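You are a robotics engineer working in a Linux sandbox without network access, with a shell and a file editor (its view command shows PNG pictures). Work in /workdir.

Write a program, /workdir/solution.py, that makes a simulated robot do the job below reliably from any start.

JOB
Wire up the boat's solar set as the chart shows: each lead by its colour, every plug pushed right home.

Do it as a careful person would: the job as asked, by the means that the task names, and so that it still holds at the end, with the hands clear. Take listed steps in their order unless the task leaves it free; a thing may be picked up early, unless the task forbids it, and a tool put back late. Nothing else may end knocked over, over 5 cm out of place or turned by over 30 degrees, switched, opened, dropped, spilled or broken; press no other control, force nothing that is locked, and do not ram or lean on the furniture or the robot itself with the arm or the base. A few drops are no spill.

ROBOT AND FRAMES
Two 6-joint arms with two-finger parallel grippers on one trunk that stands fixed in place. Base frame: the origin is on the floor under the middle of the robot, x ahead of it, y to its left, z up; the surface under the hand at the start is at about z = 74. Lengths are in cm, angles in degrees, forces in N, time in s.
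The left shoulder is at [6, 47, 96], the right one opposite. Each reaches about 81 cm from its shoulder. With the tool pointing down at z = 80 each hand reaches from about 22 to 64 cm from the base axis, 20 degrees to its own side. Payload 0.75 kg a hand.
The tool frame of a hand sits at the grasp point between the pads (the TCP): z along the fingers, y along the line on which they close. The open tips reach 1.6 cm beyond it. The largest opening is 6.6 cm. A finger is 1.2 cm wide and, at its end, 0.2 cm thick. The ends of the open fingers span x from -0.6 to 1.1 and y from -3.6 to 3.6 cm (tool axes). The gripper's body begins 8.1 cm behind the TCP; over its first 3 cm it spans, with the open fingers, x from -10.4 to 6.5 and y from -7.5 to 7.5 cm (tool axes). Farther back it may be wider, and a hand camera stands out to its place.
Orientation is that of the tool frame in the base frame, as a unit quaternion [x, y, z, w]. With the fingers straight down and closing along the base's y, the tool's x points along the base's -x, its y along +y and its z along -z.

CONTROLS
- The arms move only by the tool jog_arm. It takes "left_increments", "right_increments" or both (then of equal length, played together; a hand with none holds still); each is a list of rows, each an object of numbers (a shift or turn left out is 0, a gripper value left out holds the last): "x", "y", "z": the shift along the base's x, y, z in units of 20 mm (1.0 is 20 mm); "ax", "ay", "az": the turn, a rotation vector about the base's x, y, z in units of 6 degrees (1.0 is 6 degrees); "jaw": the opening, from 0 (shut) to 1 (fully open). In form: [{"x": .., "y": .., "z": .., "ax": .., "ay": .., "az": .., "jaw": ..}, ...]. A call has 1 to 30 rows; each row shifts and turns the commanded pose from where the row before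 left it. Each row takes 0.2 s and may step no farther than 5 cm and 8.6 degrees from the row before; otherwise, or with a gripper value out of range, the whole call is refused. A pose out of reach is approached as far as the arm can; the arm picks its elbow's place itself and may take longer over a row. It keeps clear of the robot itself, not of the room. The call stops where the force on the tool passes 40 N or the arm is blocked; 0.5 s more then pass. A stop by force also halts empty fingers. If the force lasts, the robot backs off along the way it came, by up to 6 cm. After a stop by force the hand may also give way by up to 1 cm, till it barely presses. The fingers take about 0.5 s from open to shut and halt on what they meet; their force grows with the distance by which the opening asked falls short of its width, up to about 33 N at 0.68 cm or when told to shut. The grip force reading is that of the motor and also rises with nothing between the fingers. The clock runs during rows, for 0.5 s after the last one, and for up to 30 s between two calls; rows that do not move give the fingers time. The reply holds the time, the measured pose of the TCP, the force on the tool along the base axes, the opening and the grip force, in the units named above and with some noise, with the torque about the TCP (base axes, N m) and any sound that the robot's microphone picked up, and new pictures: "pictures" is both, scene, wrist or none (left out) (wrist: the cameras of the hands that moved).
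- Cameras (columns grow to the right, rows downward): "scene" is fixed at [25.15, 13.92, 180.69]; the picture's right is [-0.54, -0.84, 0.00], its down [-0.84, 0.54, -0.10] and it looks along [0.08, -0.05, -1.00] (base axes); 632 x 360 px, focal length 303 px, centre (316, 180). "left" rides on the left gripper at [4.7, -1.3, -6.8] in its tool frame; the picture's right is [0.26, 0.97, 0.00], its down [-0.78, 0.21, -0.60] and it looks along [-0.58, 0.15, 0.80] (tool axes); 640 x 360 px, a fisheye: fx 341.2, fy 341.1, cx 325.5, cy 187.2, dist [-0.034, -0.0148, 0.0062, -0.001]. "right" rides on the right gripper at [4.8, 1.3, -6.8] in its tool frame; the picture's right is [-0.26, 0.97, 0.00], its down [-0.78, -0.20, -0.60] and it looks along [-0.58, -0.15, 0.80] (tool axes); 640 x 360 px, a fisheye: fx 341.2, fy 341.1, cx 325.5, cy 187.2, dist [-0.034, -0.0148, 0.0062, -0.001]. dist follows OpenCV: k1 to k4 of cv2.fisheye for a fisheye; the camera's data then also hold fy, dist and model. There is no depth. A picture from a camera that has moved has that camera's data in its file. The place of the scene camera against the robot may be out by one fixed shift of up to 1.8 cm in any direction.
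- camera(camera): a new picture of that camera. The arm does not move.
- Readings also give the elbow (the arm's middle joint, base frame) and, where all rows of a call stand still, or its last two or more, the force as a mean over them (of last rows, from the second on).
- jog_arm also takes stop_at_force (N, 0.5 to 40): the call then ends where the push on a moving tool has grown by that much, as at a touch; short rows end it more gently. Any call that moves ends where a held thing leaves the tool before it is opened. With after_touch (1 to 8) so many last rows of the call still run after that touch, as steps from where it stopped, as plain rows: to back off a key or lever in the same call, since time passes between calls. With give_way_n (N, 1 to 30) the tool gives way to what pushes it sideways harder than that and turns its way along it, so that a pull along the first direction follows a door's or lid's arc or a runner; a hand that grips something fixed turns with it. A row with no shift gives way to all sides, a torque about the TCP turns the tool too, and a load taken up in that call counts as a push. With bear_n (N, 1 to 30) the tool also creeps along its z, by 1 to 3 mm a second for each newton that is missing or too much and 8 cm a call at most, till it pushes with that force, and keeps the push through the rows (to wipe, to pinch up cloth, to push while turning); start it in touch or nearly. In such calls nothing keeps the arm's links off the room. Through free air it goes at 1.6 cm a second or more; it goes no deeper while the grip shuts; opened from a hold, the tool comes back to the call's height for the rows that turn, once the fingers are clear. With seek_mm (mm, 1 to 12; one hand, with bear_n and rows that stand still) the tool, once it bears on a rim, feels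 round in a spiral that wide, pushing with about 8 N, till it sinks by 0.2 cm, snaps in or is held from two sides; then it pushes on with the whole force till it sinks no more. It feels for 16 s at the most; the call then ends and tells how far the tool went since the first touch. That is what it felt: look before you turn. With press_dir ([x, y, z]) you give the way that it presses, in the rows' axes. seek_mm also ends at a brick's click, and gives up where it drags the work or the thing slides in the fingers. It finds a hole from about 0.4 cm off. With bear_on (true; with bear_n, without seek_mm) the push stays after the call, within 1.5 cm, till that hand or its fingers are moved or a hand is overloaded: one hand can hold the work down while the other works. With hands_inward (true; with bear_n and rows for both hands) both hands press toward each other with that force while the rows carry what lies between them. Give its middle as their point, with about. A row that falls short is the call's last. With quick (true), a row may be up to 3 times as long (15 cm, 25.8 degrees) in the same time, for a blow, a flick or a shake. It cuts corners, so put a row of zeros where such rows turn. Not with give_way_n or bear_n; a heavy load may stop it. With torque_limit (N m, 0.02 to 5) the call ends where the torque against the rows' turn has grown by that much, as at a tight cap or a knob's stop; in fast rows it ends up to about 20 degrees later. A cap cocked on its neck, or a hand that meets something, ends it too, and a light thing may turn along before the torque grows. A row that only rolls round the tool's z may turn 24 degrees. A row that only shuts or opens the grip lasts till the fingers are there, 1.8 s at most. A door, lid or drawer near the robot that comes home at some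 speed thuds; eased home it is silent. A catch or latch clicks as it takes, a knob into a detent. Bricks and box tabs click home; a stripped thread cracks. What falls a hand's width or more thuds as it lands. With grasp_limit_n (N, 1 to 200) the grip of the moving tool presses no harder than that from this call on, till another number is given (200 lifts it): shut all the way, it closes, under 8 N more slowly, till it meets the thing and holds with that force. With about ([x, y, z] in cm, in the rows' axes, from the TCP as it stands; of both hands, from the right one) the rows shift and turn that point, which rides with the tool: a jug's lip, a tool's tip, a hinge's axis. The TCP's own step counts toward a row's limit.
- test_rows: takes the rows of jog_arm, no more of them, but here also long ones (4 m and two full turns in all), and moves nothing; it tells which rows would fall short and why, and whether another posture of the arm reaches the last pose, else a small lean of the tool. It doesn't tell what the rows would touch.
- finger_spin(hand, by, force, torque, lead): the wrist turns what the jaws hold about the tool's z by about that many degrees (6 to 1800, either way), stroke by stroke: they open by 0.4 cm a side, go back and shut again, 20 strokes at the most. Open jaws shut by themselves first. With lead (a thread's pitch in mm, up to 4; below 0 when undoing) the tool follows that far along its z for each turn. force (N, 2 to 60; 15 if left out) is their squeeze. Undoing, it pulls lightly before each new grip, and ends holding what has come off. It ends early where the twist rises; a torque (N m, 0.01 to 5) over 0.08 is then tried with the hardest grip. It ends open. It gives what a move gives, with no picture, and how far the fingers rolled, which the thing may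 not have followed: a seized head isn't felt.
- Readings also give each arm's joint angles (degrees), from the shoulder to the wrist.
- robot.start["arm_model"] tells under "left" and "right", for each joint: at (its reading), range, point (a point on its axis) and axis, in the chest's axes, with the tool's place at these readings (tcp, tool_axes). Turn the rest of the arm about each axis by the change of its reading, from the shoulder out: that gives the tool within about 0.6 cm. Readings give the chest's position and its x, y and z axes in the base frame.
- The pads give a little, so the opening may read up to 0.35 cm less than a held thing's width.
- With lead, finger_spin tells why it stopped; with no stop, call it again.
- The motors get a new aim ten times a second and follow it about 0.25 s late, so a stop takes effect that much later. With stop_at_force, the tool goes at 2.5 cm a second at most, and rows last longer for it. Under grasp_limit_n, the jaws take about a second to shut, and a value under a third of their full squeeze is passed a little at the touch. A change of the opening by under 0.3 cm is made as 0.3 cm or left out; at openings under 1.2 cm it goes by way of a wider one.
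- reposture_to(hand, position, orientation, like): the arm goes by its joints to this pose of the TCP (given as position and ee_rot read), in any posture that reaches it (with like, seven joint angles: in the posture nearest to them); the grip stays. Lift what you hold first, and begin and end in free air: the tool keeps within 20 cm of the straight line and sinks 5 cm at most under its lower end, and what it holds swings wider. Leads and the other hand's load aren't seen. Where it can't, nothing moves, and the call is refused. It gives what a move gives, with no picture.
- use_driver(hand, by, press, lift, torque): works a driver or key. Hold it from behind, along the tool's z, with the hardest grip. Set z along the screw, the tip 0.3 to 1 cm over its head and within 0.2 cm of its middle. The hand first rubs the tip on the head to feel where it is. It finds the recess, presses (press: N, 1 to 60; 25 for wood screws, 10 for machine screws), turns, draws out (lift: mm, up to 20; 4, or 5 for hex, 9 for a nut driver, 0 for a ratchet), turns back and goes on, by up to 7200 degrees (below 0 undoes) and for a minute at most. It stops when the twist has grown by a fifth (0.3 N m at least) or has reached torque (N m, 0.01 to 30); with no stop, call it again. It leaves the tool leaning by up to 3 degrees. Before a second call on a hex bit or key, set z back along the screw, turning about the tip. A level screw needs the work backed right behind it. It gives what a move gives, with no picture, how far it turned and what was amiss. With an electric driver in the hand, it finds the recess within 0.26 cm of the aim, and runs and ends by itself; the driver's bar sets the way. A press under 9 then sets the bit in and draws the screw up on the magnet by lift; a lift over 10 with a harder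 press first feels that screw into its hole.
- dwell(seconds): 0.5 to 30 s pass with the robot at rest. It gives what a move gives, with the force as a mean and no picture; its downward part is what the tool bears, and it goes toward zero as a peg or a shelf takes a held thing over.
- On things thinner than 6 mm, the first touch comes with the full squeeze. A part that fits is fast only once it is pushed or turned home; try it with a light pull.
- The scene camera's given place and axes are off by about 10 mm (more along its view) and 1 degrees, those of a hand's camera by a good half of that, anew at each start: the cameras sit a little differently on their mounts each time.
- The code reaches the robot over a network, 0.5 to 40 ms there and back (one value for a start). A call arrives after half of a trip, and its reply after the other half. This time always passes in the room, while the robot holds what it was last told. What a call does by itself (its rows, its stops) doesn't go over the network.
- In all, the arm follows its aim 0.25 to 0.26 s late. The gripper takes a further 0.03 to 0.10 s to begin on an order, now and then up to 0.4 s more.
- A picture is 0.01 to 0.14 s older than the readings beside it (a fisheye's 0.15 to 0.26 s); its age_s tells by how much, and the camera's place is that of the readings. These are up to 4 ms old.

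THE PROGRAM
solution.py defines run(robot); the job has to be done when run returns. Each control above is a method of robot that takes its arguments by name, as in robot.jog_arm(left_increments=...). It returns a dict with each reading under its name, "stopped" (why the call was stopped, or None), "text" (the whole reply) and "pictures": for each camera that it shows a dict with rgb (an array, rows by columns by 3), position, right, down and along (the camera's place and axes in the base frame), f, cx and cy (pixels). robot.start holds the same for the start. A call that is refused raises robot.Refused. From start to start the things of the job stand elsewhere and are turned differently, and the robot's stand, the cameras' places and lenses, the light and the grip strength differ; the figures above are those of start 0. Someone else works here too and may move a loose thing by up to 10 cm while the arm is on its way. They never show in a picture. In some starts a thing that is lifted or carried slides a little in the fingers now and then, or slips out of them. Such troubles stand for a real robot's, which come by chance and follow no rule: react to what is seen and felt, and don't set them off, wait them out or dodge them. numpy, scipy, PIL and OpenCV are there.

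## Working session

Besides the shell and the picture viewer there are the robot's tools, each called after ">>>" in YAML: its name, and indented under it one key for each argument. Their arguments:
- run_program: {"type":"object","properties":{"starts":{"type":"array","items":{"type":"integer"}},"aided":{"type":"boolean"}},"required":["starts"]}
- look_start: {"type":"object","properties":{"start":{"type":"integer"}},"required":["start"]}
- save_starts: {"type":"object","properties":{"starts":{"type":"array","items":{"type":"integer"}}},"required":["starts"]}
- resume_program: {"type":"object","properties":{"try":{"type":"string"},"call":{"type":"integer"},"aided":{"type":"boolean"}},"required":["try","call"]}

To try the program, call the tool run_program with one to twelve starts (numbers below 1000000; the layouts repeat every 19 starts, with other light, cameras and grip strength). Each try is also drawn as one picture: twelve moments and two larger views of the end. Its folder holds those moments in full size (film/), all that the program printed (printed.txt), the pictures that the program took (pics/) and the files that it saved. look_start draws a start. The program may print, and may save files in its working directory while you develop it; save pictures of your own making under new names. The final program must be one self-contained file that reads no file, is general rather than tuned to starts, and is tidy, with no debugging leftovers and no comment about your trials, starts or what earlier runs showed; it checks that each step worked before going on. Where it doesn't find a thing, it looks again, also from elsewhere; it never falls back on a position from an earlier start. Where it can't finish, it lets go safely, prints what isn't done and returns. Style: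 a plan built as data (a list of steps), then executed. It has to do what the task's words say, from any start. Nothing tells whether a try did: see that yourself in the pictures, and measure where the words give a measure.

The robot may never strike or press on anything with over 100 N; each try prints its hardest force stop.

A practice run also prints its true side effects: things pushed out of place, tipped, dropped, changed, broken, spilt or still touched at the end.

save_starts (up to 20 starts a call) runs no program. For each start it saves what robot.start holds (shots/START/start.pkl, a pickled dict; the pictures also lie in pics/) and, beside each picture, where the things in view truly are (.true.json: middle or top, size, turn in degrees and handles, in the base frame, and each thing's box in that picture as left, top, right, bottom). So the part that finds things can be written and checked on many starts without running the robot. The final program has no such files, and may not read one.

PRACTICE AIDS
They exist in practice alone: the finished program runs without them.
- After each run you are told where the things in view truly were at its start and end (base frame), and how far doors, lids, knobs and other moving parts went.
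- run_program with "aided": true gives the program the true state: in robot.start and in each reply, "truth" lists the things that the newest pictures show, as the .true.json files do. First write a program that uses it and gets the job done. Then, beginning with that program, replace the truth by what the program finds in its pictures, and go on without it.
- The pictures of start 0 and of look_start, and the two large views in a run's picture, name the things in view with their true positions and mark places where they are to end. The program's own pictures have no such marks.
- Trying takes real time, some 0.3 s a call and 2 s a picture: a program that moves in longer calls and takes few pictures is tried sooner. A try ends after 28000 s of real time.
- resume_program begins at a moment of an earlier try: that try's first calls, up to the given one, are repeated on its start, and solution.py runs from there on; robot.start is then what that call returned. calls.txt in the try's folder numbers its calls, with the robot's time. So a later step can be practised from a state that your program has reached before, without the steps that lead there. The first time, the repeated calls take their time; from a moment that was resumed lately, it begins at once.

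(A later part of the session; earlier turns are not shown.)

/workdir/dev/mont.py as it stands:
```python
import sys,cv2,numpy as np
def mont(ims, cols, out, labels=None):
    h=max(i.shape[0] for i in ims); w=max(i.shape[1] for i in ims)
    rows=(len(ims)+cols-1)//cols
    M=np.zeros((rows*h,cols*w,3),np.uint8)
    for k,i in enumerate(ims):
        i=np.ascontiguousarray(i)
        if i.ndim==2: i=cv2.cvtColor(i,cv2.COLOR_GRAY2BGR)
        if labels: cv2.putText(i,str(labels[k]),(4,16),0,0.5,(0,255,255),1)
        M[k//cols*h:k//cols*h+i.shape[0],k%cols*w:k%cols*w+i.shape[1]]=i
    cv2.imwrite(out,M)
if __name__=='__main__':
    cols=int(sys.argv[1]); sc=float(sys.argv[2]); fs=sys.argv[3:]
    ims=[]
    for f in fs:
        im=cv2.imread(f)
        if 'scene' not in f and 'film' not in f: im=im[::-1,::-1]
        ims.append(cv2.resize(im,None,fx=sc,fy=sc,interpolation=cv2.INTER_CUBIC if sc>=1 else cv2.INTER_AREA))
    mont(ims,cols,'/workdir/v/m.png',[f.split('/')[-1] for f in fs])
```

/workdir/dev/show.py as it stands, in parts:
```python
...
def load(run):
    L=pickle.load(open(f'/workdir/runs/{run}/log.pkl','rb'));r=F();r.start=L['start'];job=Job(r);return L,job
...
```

```bash
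cd /workdir && cat dev/wrap.py && cat dev/show.py && cat dev/replay.py && cat solution.py | head -20 && ls runs shots/0
```

```text
import sys,pickle,time,traceback,copy
import numpy as np
import main
from main import *
np.set_printoptions(suppress=True,linewidth=200,precision=2)
class Rec:
    def __init__(s,robot): s.r=robot;s.start=robot.start;s.Refused=robot.Refused;s.calls=[];s.truth=[]
    def __getattr__(s,n):
        def f(**kw):
            r=getattr(s.r,n)(**kw);s.calls.append((n,kw,r))
            if r.get('pictures'): s.truth=r.get('truth',[])
            x=[x for x in r['text'].split('\n') if 'heard' in x or 'out of reach' in x]
            if r.get('stopped') or [y for y in x if 'snap' not in y]: s.say('   !! call',len(s.calls),r.get('stopped'),x)
            return r
        return f
    def say(s,*a): s.out.write(' '.join(map(str,a))+'\n');s.out.flush()
def snap(j):
    return dict(place=copy.copy(j.row.place),filled=copy.deepcopy(j.filled),loose={c:[tuple(p) for p in v] for c,v in j.loose.items()},working=j.working and j.working.side,
        arms=[dict(errors=a.errors.copy(),fingertips=a.fingertips,lag=a.lag.copy(),sag=a.sag.copy(),aim=a.aim.copy(),mount=tuple(a.mount),sight=list(j.row.sightings[a])) for a in j.arms])
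def restore(j,s):
    j.row.place=s['place'];j.filled=s['filled'] if isinstance(s['filled'],type(j.filled)) else dict.fromkeys(s['filled'],0.);j.loose={c:[Pose(*p) for p in v] for c,v in s['loose'].items()}
    for a,d in zip(j.arms,s['arms']):
        a.errors,a.fingertips,a.lag,a.sag,a.aim,a.mount=d['errors'],d['fingertips'],d['lag'],d['sag'],d['aim'],Pose(*d['mount']);j.row.sightings[a]=d['sight']
        if a.side==s['working']: j.working=a
def run(robot,resume=None,script=None):
    states={}
    rec=Rec(robot);rec.out=open('notes.txt','w');ev=[];say=rec.say;J=[];t0=time.time()
    init=Job.__init__
    def ini(s,r):
        init(s,r);J.append(s)
        if resume: restore(s,pickle.load(open('/workdir/runs/%s/states.pkl'%resume[0],'rb'))[resume[1]])
    Job.__init__=ini
    def note(tag,*a):
        n=len(rec.calls)
        if tag=='step':
            say('==',n,'%.0fs'%(time.time()-t0),*a)
            j=J[0];states[n+(resume[1] if resume else 0)]=snap(j)
            if j.row.place is not None and len(ev)==0:
                say('row',j.row.place,{c:[(p.p[:2].round(0).tolist(),round(heading_of(p))) for p in v] for c,v in j.loose.items()})
                for arm in j.arms: m=j.row.misses(arm,arm.errors,j.row.place);say(np.degrees(arm.errors[:6]),arm.errors[6:9],np.degrees(arm.errors[9:]),'n',len(j.row.sightings[arm]),'tips',m[12:16],'rms %.2f'%m[16:].std())
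            return
        arm=a[0]
        if tag in('hover','near','held','seated'):
            view,colour,plug,sup=a[1:5]
            T=[t for t in rec.truth if t['name']==colour+' plug'];s=''
            t=min(T,key=lambda t:np.linalg.norm(t['centre']-plug.p)) if T else None
            if t: s='err %s yaw %.0f tilt %.0f (true %s %d %d)'%((plug.p+plug.R[:,0]*(LEADS[colour].pin-1)/2-t['centre']).round(2),(heading_of(plug)-t['yaw']-90+90)%180-90,np.degrees(np.arcsin(plug.R[2,0]))-t['tilt']+90,t['centre'],t['yaw']+90,t['tilt']-90)
            h=compose(inverse(arm.pose),plug)
            say(' ',n,tag,arm.side[0],'sup %.2f'%sup,s,*((h.p,np.degrees(turn_vector(tool_axes(0,PITCH)@h.R)).round(1)) if tag=='held' else a[5:]))
            ev.append(dict(tag=tag,n=n,side=arm.side,colour=colour,plug=tuple(plug),sup=sup,q=view.q,errors=arm.errors.copy(),place=J[0].row.place.copy(),truth=t))
        elif tag in('down','shut','mouth','push'):
            g=a[1];say(' ',n,tag,arm.pose.p-g.p,np.degrees(turn_vector(arm.pose.R@g.R.T)).round(1),'f',arm.force,'op',arm.opening,*a[2:],'SNAP' if 'snap' in arm.reply['text'] else '')
        elif tag=='ring':
            say(' ',n,tag,a[1],a[2],a[3].p-J[0].row.socket(a[1]).p,'aside %.2f ang %.1f roll %d'%a[4:7],'stretch %.1f'%arm.stretch(arm.pose))
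        else: say(' ',n,tag,*a)
    main.note=note
    main.print=lambda *a:(say('PRINT',len(rec.calls),*a),print(len(rec.calls),*a))
    try: script(Job(rec)) if script else main.run(rec)
    except Exception: print(traceback.format_exc()[-1500:])
    finally:
        Job.__init__=init
        print('calls',len(rec.calls),'filled',len(J[0].filled),'row',J[0].row.place)
        pickle.dump(states,open('states.pkl','wb'))
        pickle.dump(dict(start=rec.start,calls=rec.calls,ev=ev),open('log.pkl','wb'))
import sys,pickle,cv2,numpy as np
sys.path.insert(0,'/workdir/dev')
from main import *
from mont import mont
class F: pass
def load(run):
    L=pickle.load(open(f'/workdir/runs/{run}/log.pkl','rb'));r=F();r.start=L['start'];job=Job(r);return L,job
def view_of(L,job,e):
    arm=job.arms[e['side']=='right'];arm.errors=e['errors'];arm.q=e['q'];job.row.place=e['place']
    return View(arm,L['calls'][e['n']-1][2]['pictures'][e['side']]['rgb'])
def draw(v,plug,sc=1,crop=None):
    im=cv2.resize(np.uint8(v.rgb[...,::-1]),None,fx=sc,fy=sc,interpolation=cv2.INTER_CUBIC)
    if plug is not None:
        for p in v.pixels(outline(plug,v.camera.p)[0]): cv2.circle(im,tuple(((p+.5)*sc-.5).round().astype(int).tolist()),1,(255,0,255),-1)
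    if crop: im=im[crop[1]*sc:crop[3]*sc,crop[0]*sc:crop[2]*sc]
    return im[::-1,::-1]
if __name__=='__main__':
    ims=[];lab=[]
    for a in sys.argv[2:]:
        if 'start' in a: L,job=load(a);E={e['n']:e for e in L['ev']};run=a;continue
        n=int(a);lab.append(run+' '+a)
        if n in E: ims.append(draw(view_of(L,job,E[n]),Pose(*E[n]['plug'])))
        else: ims.append(list(L['calls'][n-1][2]['pictures'].values())[0]['rgb'][::-1,::-1,::-1])
    mont(ims,int(sys.argv[1]),'/workdir/v/m.png',lab)
import sys,os,pickle
sys.path.insert(0,'/workdir/dev')
import wrap
class Fake:
    Refused=ValueError
    def __init__(s,L): s.start=L['start'];s.it=iter(L['calls'])
    def __getattr__(s,n):
        def f(**kw):
            m,_,r=next(s.it);assert m==n,(m,n);return r
        return f
run=sys.argv[1];L=pickle.load(open(f'/workdir/runs/{run}/log.pkl','rb'))
os.makedirs(f'/workdir/runs/{run}_re',exist_ok=True);os.chdir(f'/workdir/runs/{run}_re');wrap.run(Fake(L))
import sys,pickle
sys.path.insert(0, '/workdir/dev')
from main import *
np.set_printoptions(suppress=True,linewidth=200,precision=2)
def run(robot):
    L=pickle.load(open('/workdir/runs/009_start0/log.pkl','rb'))
    job=Job(robot);arm=job.arms[1];e=L['ev'][-1];arm.errors=e['errors'];job.row.place=e['place']
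    def show(tag):
        r=robot.camera(camera='right');print(tag,[(t['centre'],t['yaw'],t['tilt']) for t in r['truth'] if t['name']=='green plug' and t['centre'][1]<0],[x for x in arm.reply['text'].split('\n') if 'heard' in x],arm.force,arm.pose.p)
    s=job.row.socket('aerator POWER');held=Pose(np.array([0.55,0,1.2]),tool_axes(0,PITCH).T)
    home=compose(seated_pose(s),inverse(held));ax=s.R[:,0]
    job.travel(arm,backed(home,1.5,3),opening=3);show('above')
    for k in(.5,.2,0): arm.move(backed(home,1.5*k+.2,3*k))
    arm.set_opening(0);show('shut');p=arm.pose
    for F in(4,8,12,16,20):
        arm.press(shifted(p,ax*.3),held.p,ax,F);show('F%d'%F)
    arm.move(arm.pose);show('unloaded');p=arm.pose
    for F in(2,4,6,8,10,12):
        arm.press(shifted(p,-ax*.1),held.p,-ax,F);show('pull%d'%F)
        if 'pop' in arm.reply['text']: break
runs:
002_start3
003_start0
004_start0
004_start9
005_start0
006_start0
007_start0
008_start0
009_start0
009_start9
010_start0

shots/0:
pics
start.pkl
```

View /workdir/start0/pics/000_scene.png

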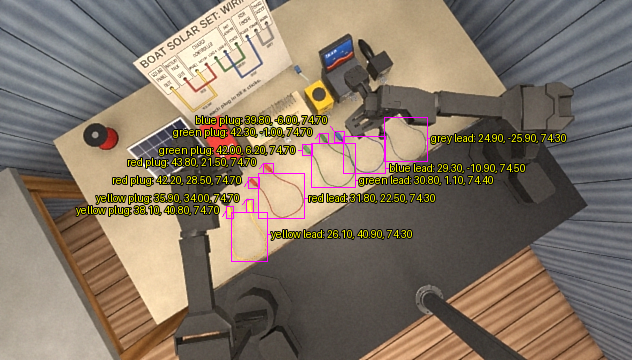

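```bash
cd /workdir && cat dev/mont.py && ls shots/0/pics && python3 -c "
import json
d=json.load(open('shots/0/pics/'+[f for f in __import__('os').listdir('shots/0/pics') if 'scene' in f and 'true' in f][0]))
for t in (d if isinstance(d,list) else d.get('things',d)): print(t)
" | cut -c1-260; ls runs/009_start0 runs/009_start0/film
```

```text
import sys,cv2,numpy as np
def mont(ims, cols, out, labels=None):
    h=max(i.shape[0] for i in ims); w=max(i.shape[1] for i in ims)
    rows=(len(ims)+cols-1)//cols
    M=np.zeros((rows*h,cols*w,3),np.uint8)
    for k,i in enumerate(ims):
        i=np.ascontiguousarray(i)
        if i.ndim==2: i=cv2.cvtColor(i,cv2.COLOR_GRAY2BGR)
        if labels: cv2.putText(i,str(labels[k]),(4,16),0,0.5,(0,255,255),1)
        M[k//cols*h:k//cols*h+i.shape[0],k%cols*w:k%cols*w+i.shape[1]]=i
    cv2.imwrite(out,M)
if __name__=='__main__':
    cols=int(sys.argv[1]); sc=float(sys.argv[2]); fs=sys.argv[3:]
    ims=[]
    for f in fs:
        im=cv2.imread(f)
        if 'scene' not in f and 'film' not in f: im=im[::-1,::-1]
        ims.append(cv2.resize(im,None,fx=sc,fy=sc,interpolation=cv2.INTER_CUBIC if sc>=1 else cv2.INTER_AREA))
    mont(ims,cols,'/workdir/v/m.png',[f.split('/')[-1] for f in fs])
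000_left.json
000_left.png
000_left.true.json
000_right.json
000_right.png
000_right.true.json
000_scene.json
000_scene.png
000_scene.true.json
{'name': 'yellow lead', 'centre': [26.1, 40.9, 74.3], 'corners': [[35.9, 41.5, 74.7], [22.9, 47.0, 74.2], [19.8, 37.7, 74.2], [33.8, 34.7, 74.7]], 'top_z': 74.7, 'box': [231, 212, 267, 261]}
{'name': 'yellow plug', 'centre': [38.1, 40.8, 74.7], 'size': [1.5, 1.5, 5.0], 'yaw': -108.0, 'tilt': 90, 'foot_top_z': [74.0, 75.5], 'box': [226, 206, 233, 218]}
{'name': 'yellow plug', 'centre': [35.9, 34.0, 74.7], 'size': [1.5, 1.5, 5.0], 'yaw': -108.0, 'tilt': 90, 'foot_top_z': [74.0, 75.5], 'box': [246, 199, 253, 212]}
{'name': 'red lead', 'centre': [31.8, 22.5, 74.3], 'corners': [[41.6, 21.0, 74.7], [39.9, 28.0, 74.7], [26.8, 27.2, 74.2], [26.4, 17.8, 74.2]], 'top_z': 74.7, 'box': [258, 173, 304, 218]}
{'name': 'red plug', 'centre': [42.2, 28.5, 74.7], 'size': [1.5, 1.5, 5.0], 'yaw': -77.0, 'tilt': 90, 'foot_top_z': [74.0, 75.5], 'box': [248, 177, 259, 188]}
{'name': 'red plug', 'centre': [43.8, 21.5, 74.7], 'size': [1.5, 1.5, 5.0], 'yaw': -77.0, 'tilt': 90, 'foot_top_z': [74.0, 75.5], 'box': [263, 163, 273, 173]}
{'name': 'green lead', 'centre': [30.8, 1.1, 74.4], 'corners': [[40.0, -1.3, 74.7], [39.7, 5.9, 74.7], [24.8, 4.2, 74.2], [25.7, -3.6, 74.2]], 'top_z': 74.7, 'box': [311, 143, 355, 187]}
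{'name': 'green plug', 'centre': [42.0, 6.2, 74.7], 'size': [1.5, 1.5, 5.0], 'yaw': -82.0, 'tilt': 90, 'foot_top_z': [74.0, 75.5], 'box': [302, 144, 312, 155]}
{'name': 'green plug', 'centre': [42.3, -1.0, 74.7], 'size': [1.5, 1.5, 5.0], 'yaw': -82.0, 'tilt': 90, 'foot_top_z': [74.0, 75.5], 'box': [319, 133, 328, 143]}
{'name': 'blue lead', 'centre': [29.3, -10.9, 74.5], 'corners': [[39.1, -13.2, 74.7], [37.5, -6.3, 74.7], [23.3, -7.8, 74.8], [25.8, -16.6, 74.2]], 'top_z': 74.9, 'box': [343, 136, 385, 173]}
{'name': 'blue plug', 'centre': [39.8, -6.0, 74.7], 'size': [1.5, 1.5, 5.0], 'yaw': -84.0, 'tilt': 90, 'foot_top_z': [74.0, 75.5], 'box': [334, 131, 344, 142]}
{'name': 'blue plug', 'centre': [41.4, -12.9, 74.7], 'size': [1.5, 1.5, 5.0], 'yaw': -83.0, 'tilt': 90, 'foot_top_z': [74.0, 75.5]}
{'name': 'grey lead', 'centre': [24.9, -25.9, 74.3], 'corners': [[34.5, -28.0, 74.7], [33.4, -20.9, 74.7], [19.1, -22.4, 74.2], [20.8, -31.3, 74.2]], 'top_z': 74.7, 'box': [384, 117, 427, 161]}
{'name': 'grey plug', 'centre': [36.6, -20.4, 74.7], 'size': [1.5, 1.5, 7.0], 'yaw': -81.0, 'tilt': 90, 'foot_top_z': [74.0, 75.5]}
{'name': 'grey plug', 'centre': [37.8, -27.5, 74.7], 'size': [1.5, 1.5, 7.0], 'yaw': -81.0, 'tilt': 90, 'foot_top_z': [74.0, 75.5]}
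runs/009_start0:
calls.txt
film
film.png
log.pkl
notes.txt
pics
printed.txt
solution.py
states.pkl

runs/009_start0/film:
00_0s.png
01_30s.png
02_55s.png
03_77s.png
04_101s.png
05_129s.png
06_152s.png
07_189s.png
08_236s.png
09_292s.png
10_362s.png
11_438s.png
```

```bash
cd /workdir && cat dev/ortho.py dev/faces.py dev/j5.py; python3 - <<'E'
import json
for s in range(19):
    P={}
    for cam in ('scene','left','right'):
        d=json.load(open(f'shots/{s}/pics/000_{cam}.true.json'))
        for t in (d if isinstance(d,list) else d.get('things',d)):
            if 'plug' in t['name']: P.setdefault(t['name'][:-5],set()).add((round(t['centre'][0]),round(t['centre'][1]),round((t['yaw']+90+180)%360-180)))
    print(s,' | '.join(c[:3]+' '+' '.join('%d,%d,%d°'%p for p in sorted(v,key=lambda p:-p[1])) for c,v in sorted(P.items(),key=lambda kv:-max(p[1] for p in kv[1]))))
E
```

```text
import sys; sys.path.insert(0,'/workdir/dev')
from faces import *
for run,x0 in [('runs/004_start0',50.28),('runs/004_start9',55.23)]:
    log,cams,B,D=load(run)
    X=B['X'][:len(D['tracks'])]
    s=X[(abs(X[:,0]-x0)<0.15)&(X[:,2]>74.3)&(X[:,2]<81)]
    print(np.polyfit(s[:,1],s[:,0],1),np.median(s[:,0]),np.polyfit(s[:,2],s[:,0],1))
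    x0=np.median(s[:,0])
    S=40
    ys=46-(np.arange(84*S)+.5)/S; zs=86-(np.arange(13*S)+.5)/S
    P=np.stack(np.broadcast_arrays(x0,ys[None],zs[:,None]),-1)
    acc=np.zeros(P.shape);W=np.zeros(P.shape[:2])
    for c in cams:
        uv=c.proj(P).astype(np.float32)
        v=cv2.remap(cv2.GaussianBlur(cv2.erode(c.valid,np.ones((9,9)),borderValue=0),(0,0),3),uv,None,cv2.INTER_LINEAR)
        d=P-c.c;D_=np.linalg.norm(d,axis=2)
        w=v**4*(d[...,0]/D_/D_*10)**8
        acc+=cv2.remap(c.rgb,uv,None,cv2.INTER_CUBIC)*w[...,None];W+=w
    im=(acc/(W[...,None]+1e-30)).clip(0,255).astype(np.uint8)[...,::-1].copy()
    np.save(run+'/ortho.npy',im)
    im=(255*(im/255)**0.7).astype(np.uint8)
    for y in range(-38,47,1):
        cv2.line(im,((46-y)*S,13*S-(20 if y%5==0 else 8)),((46-y)*S,13*S),(0,255,255),1)
        if y%5==0: cv2.putText(im,str(y),((46-y)*S+2,13*S-10),0,0.5,(0,255,255))
    for z in range(74,86):
        for x in (0,42*S): cv2.line(im,(x,(86-z)*S),(x+15,(86-z)*S),(0,255,255),1);cv2.putText(im,str(z),(x+15,(86-z)*S+4),0,0.4,(0,255,255))
    if 'start9' in run: mont([im[:,:42*S],im[:,42*S:]],1,'v/m.png')
import sys,pickle,numpy as np,cv2
sys.path.insert(0,'/workdir/dev')
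from cam import *
import plugfit as pf
from mont import mont
def load(run):
    log=[e for e in pickle.load(open(run+'/log.pkl','rb')) if e['side'] in e['r'].get('pictures',{})]
    cams=[Cam(e['r']['pictures'][e['side']]) for e in log]
    B=pickle.load(open(run+'/ba.pkl','rb'));D=pickle.load(open(run+'/tracks.pkl','rb'))
    for c,R,C,e in zip(cams,B['Rs'],B['Cs'],log): c.R0,c.c0=c.R,c.c;c.R,c.c=R,C;c.valid=D['mask'][e['side']].astype(np.float32)
    return log,cams,B,D
if __name__=='__main__':
    out=[]
    for run in sys.argv[1:]:
        log,cams,B,D=load(run)
        X=B['X'][:len(D['tracks'])]
        im=np.zeros((400,1800,3),np.uint8)
        for x in range(50,70,5): cv2.line(im,(0,(68-x)*20),(1800,(68-x)*20),(60,60,60),1);cv2.putText(im,str(x),(0,(68-x)*20),0,0.5,(255,255,255))
        for y in range(-40,45,5): cv2.line(im,((45-y)*20,0),((45-y)*20,400),(60,60,60),1);cv2.putText(im,str(y),((45-y)*20,390),0,0.5,(255,255,255))
        for p in X:
            if 74.5<p[2]<80.5: cv2.circle(im,(int((45-p[1])*20),int((68-p[0])*20)),1,(0,255,0),-1)
        out.append(im)
    mont(out,1,'v/m.png')
import sys
sys.path.insert(0,'/workdir/dev')
from show import *
np.set_printoptions(suppress=True,linewidth=200,precision=1)
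L,job=load('009_start9');a=job.arms[0]
for n in range(254,259):
    pass
for pitch in(0,12,25):
  for z in(76,81):
    print('pitch',pitch,'z',z,'  x=26..50; rows y=47,37,27,17; J5(J4)')
    for y in(47,37,27,17):
        print('   ',y,' '.join('%4d(%4d)'%tuple(np.degrees(a.posture(Pose(np.array([x,y,z]),tool_axes(0,pitch)),a.q))[[4,3]]) for x in range(26,51,4)))
# command offsets
aim=None
for n in range(250,259):
    name,kw,r=L['calls'][n-1];rows=kw['left_increments'];d=np.array([[w[k] for k in('x','y','z','ax','ay','az')] for w in rows]).sum(0)*[2,2,2,6,6,6]
    aim=d if aim is None else aim+d
    print(n,aim,r['left_position'],r['left_force'],r['stopped'])
0 yel 38,41,-18° 36,34,-18° | red 42,28,13° 44,22,13° | gre 42,6,8° 42,-1,8° | blu 40,-6,6° 41,-13,7° | gre 37,-20,9° 38,-28,9°
1 yel 42,52,11° 43,45,11° | red 39,29,12° 40,22,12° | gre 49,21,-7° 48,14,-7° | blu 44,2,11° 45,-4,10° | gre 41,-16,-20° 38,-23,-22°
2 yel 38,40,30° 42,34,26° | red 44,29,24° 48,22,21° | gre 43,9,22° 46,3,20° | blu 45,-8,-32° 40,-13,-36° | gre 38,-24,-26° 35,-31,-26°
3 yel 48,42,-14° 46,35,-16° | red 47,26,-27° 43,20,-28° | gre 43,10,17° 45,3,17° | blu 46,-5,22° 49,-12,22° | gre 45,-24,-7° 44,-32,-7°
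4 yel 43,36,-16° 41,29,-16° | red 45,21,-16° 43,14,-16° | gre 38,8,-28° 35,1,-29° | blu 45,-5,-29° 41,-11,-29° | gre 39,-32,-6° 39,-39,-6°
5 yel 36,40,20° 39,33,22° | red 40,26,-17° 38,20,-19° | gre 44,9,-32° 40,2,-32° | blu 41,-5,-19° 39,-11,-19° | gre 42,-18,-13° 40,-25,-13°
6 yel 40,34,10° 41,27,10° | red 49,23,-30° 45,17,-30° | gre 42,9,12° 44,2,12° | blu 48,-14,-24° 45,-20,-24° | gre 40,-28,21° 42,-35,21°
7 yel 52,44,-32° 48,38,-32° | red 45,20,22° 48,13,15° | gre 41,4,-2° 44,-3,-3° | blu 35,-8,18° 37,-15,18° | gre 45,-22,-22° 42,-28,-22°
8 yel 48,37,7° 49,30,4° | red 44,23,-12° 44,16,-9° | gre 41,7,27° 44,1,27° | blu 39,-14,24° 42,-20,22° | gre 43,-26,-19° 40,-32,-29°
9 yel 48,44,-19° 46,37,-19° | red 47,22,-13° 45,15,-13° | gre 50,6,-7° 49,-1,-7° | blu 42,-6,-13° 41,-13,-13° | gre 47,-26,-35° 43,-32,-35°
10 yel 40,40,6° 40,32,6° | red 41,23,-2° 40,15,-2° | gre 41,11,29° 44,4,29° | blu 45,-13,8° 46,-20,8° | gre 44,-31,23° 47,-38,23°
11 yel 36,33,28° 39,27,28° | red 50,11,-30° 46,5,-30° | gre 45,-1,15° 47,-8,15° | blu 47,-13,5° 47,-20,0° | gre 40,-33,6° 40,-40,6°
12 yel 44,34,-15° 43,27,-15° | red 44,5,0° 44,-2,0° | gre 48,1,-4° 47,-6,-2° | blu 47,-20,-26° 44,-26,-26° | gre 42,-34,25° 46,-40,25°
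13 yel 33,28,29° 37,22,30° | red 38,17,1° 38,10,0° | gre 42,0,-31° 38,-6,-31° | blu 42,-22,3° 42,-30,1° | gre 43,-37,-24° 39,-41,-22°
14 yel 45,34,-6° 45,27,-6° | red 43,18,31° 47,12,31° | gre 43,-3,-1° 43,-10,-1° | blu 46,-18,9° 47,-25,9° | gre 43,-33,-25° 40,-40,-27°
15 yel 45,45,16° 47,38,16° | red 42,32,31° 46,25,31° | gre 48,8,6° 46,-1,-8° | blu 46,-3,1° 49,-10,-1° | gre 41,-25,28° 44,-32,28°
16 yel 46,41,-25° 44,34,-25° | red 45,26,-28° 42,20,-28° | gre 48,11,-7° 47,4,-7° | blu 40,-7,-19° 37,-14,-19° | gre 47,-16,-1° 47,-24,-1°
17 yel 43,43,4° 44,36,3° | red 43,30,-13° 42,24,-13° | gre 49,6,14° 51,-1,14° | blu 44,-6,-22° 41,-13,-23° | gre 47,-22,-17° 45,-29,-17°
18 yel 47,39,-25° 44,33,-25° | red 39,18,38° 43,13,37° | gre 38,-3,-26° 36,-10,-28° | blu 37,-19,34° 43,-26,34° | gre 42,-33,-18° 39,-39,-18°
```

```bash
cd /workdir && for r in 009_start0 009_start9; do grep -E "==|hover|PRINT|row|!!" runs/$r/notes.txt | cut -c1-200; done; python3 - <<'E'
import pickle
s=pickle.load(open('shots/0/start.pkl','rb'))
print(s['arm_model']['left']['range'],s['arm_model']['right']['range'])
E
```

```text
== 0 0s survey []
== 27 55s connect ['red', 'battery pack OUT']
row [50.07  9.97 -0.01] {'yellow': [([38.0, 41.0], -17), ([36.0, 34.0], -17)], 'red': [([44.0, 21.0], 14), ([42.0, 28.0], 13)], 'green': [([42.0, 6.0], 9), ([42.0, -1.0], 8)], 'blue': [([40.0, -6.0], 
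  31 hover l sup 0.96 err [ 0.21 -0.2  -0.01] yaw -0 tilt 0 (true [42.2, 28.5, 74.7] 13 0)
== 59 106s connect ['red', 'controller BATTERY']
  62 hover l sup 0.98 err [ 0.19 -0.2  -0.03] yaw -0 tilt -0 (true [43.8, 21.5, 74.7] 13 0)
== 93 156s connect ['yellow', 'solar panel OUT']
  96 hover l sup 1.00 err [ 0.23 -0.19 -0.06] yaw 1 tilt -0 (true [38.1, 40.8, 74.7] -18 0)
== 125 208s connect ['yellow', 'controller PANEL']
  128 hover l sup 0.98 err [ 0.12 -0.14 -0.04] yaw -0 tilt 0 (true [36.0, 33.9, 74.7] -17 0)
   !! call 130 None ["left hand out of reach, approached as far as the arm can: row 1 (row 1: the arm can't take that pose from this posture; short by 0.8 cm and 1.0 degrees)"]
   !! call 137 None ["left hand out of reach, approached as far as the arm can: row 1 (row 1: the arm can't take that pose from this posture; short by 1.5 cm and 1.0 degrees)"]
PRINT 141 yellow plug to controller PANEL: the fingers stand 1.0 cm apart, so they hold no plug squarely
  150 hover l sup 1.00 err [ 0.11 -0.21 -0.02] yaw 0 tilt -0 (true [42.5, 18.2, 74.7] -44 0)
== 178 310s connect ['green', 'controller LOAD A']
  181 hover l sup 0.96 err [ 0.26 -0.21 -0.02] yaw -0 tilt -0 (true [42.0, 6.2, 74.7] 8 0)
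== 211 368s connect ['green', 'aerator POWER']
  215 hover r sup 0.96 err [ 0.28 -0.24 -0.1 ] yaw -1 tilt -1 (true [42.6, -1.1, 74.7] 12 0)
== 246 438s connect ['blue', 'controller LOAD B']
  249 hover r sup 0.64 err [ 0.42 -0.09 -0.1 ] yaw 1 tilt -1 (true [42.0, -6.3, 74.7] -3 0)
PRINT 265 blue plug to controller LOAD B: the plug is not to be made out between the fingers
  275 hover l sup 0.98 err [ 0.3  -0.15 -0.13] yaw -0 tilt -1 (true [41.2, 1.9, 74.8] -2 0)
== 303 559s connect ['blue', 'fish finder POWER']
  307 hover r sup 0.98 err [ 0.27 -0.21 -0.07] yaw -0 tilt -1 (true [41.6, -12.4, 74.7] -22 0)
== 336 625s connect ['grey', 'fish finder SONAR']
  339 hover r sup 0.92 err [ 0.34 -0.18 -0.07] yaw -1 tilt -1 (true [36.6, -20.4, 74.7] 9 0)
== 376 688s connect ['grey', 'transducer SIGNAL']
  379 hover r sup 0.94 err [ 0.27 -0.25 -0.1 ] yaw -0 tilt -1 (true [38.2, -27.9, 74.7] -5 0)
== 416 757s clear []
== 0 0s survey []
== 27 55s connect ['red', 'battery pack OUT']
row [55.17 10.06 -0.17] {'yellow': [([48.0, 44.0], -18), ([46.0, 38.0], -19)], 'red': [([45.0, 15.0], -13), ([47.0, 22.0], -13)], 'green': [([50.0, -2.0], -6), ([50.0, 6.0], -4)], 'blue': [([41.0, -13
  31 hover l sup 0.96 err [ 0.36 -0.16 -0.07] yaw -0 tilt -0 (true [46.9, 22.4, 74.7] -13 0)
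== 60 110s connect ['red', 'controller BATTERY']
  63 hover l sup 0.96 err [ 0.33 -0.08 -0.05] yaw -0 tilt -0 (true [45.3, 15.4, 74.7] -22 0)
== 94 162s connect ['yellow', 'solar panel OUT']
  97 hover l sup 0.98 err [ 0.49 -0.18 -0.03] yaw -0 tilt -1 (true [47.9, 44.0, 74.7] -19 0)
== 125 213s connect ['yellow', 'controller PANEL']
  128 hover l sup 1.00 err [ 0.43 -0.12 -0.  ] yaw -0 tilt -0 (true [45.6, 37.0, 74.7] -10 0)
== 159 274s connect ['green', 'controller LOAD A']
  162 hover l sup 0.94 err [ 0.35 -0.1  -0.07] yaw 1 tilt -0 (true [50.2, 5.7, 74.7] -7 0)
== 192 326s connect ['green', 'aerator POWER']
  196 hover r sup 0.98 err [ 0.41 -0.06 -0.04] yaw -1 tilt 0 (true [49.3, -1.4, 74.7] -6 0)
== 226 388s connect ['blue', 'controller LOAD B']
  230 hover l sup 0.60 err [ 0.37  0.06 -0.08] yaw 1 tilt 0 (true [42.4, -6.2, 74.7] -13 0)
   !! call 258 stopped in row 2 (left hand): the arm was blocked; the commanded pose is now the measured one []
   !! call 259 stopped in row 4 (left hand): the arm was blocked; the commanded pose is now the measured one []
   !! call 260 stopped in row 4 (left hand): the arm was blocked; the commanded pose is now the measured one []
   !! call 279 stopped in row 2 (left hand): the arm was blocked; the commanded pose is now the measured one []
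   !! call 280 stopped in row 4 (left hand): the arm was blocked; the commanded pose is now the measured one []
   !! call 281 stopped in row 5 (left hand): the arm was blocked; the commanded pose is now the measured one []
   !! call 300 stopped in row 2 (left hand): the arm was blocked; the commanded pose is now the measured one []
   !! call 301 stopped in row 4 (left hand): the arm was blocked; the commanded pose is now the measured one ['heard: snap']
== 306 606s connect ['blue', 'fish finder POWER']
  312 hover r sup 0.98 err [ 0.3  -0.03 -0.05] yaw -0 tilt -1 (true [41.2, -12.9, 74.7] -43 0)
== 341 676s connect ['grey', 'fish finder SONAR']
  344 hover r sup 0.94 err [ 0.3  -0.07 -0.04] yaw 0 tilt -1 (true [46.7, -26.5, 74.7] -35 0)
== 378 743s connect ['grey', 'transducer SIGNAL']
  381 hover r sup 0.92 err [ 0.21 -0.04  0.05] yaw -0 tilt 1 (true [42.6, -32.4, 74.7] -34 0)
== 415 809s clear []
[[-175.0, 175.0], [-104.0, 70.0], [0.0, 0.0], [2.0, 178.0], [-175.0, 175.0], [-105.0, 126.0], [-175.0, 175.0]] [[-175.0, 175.0], [-104.0, 70.0], [0.0, 0.0], [2.0, 178.0], [-175.0, 175.0], [-105.0, 126.0], [-175.0, 175.0]]
```

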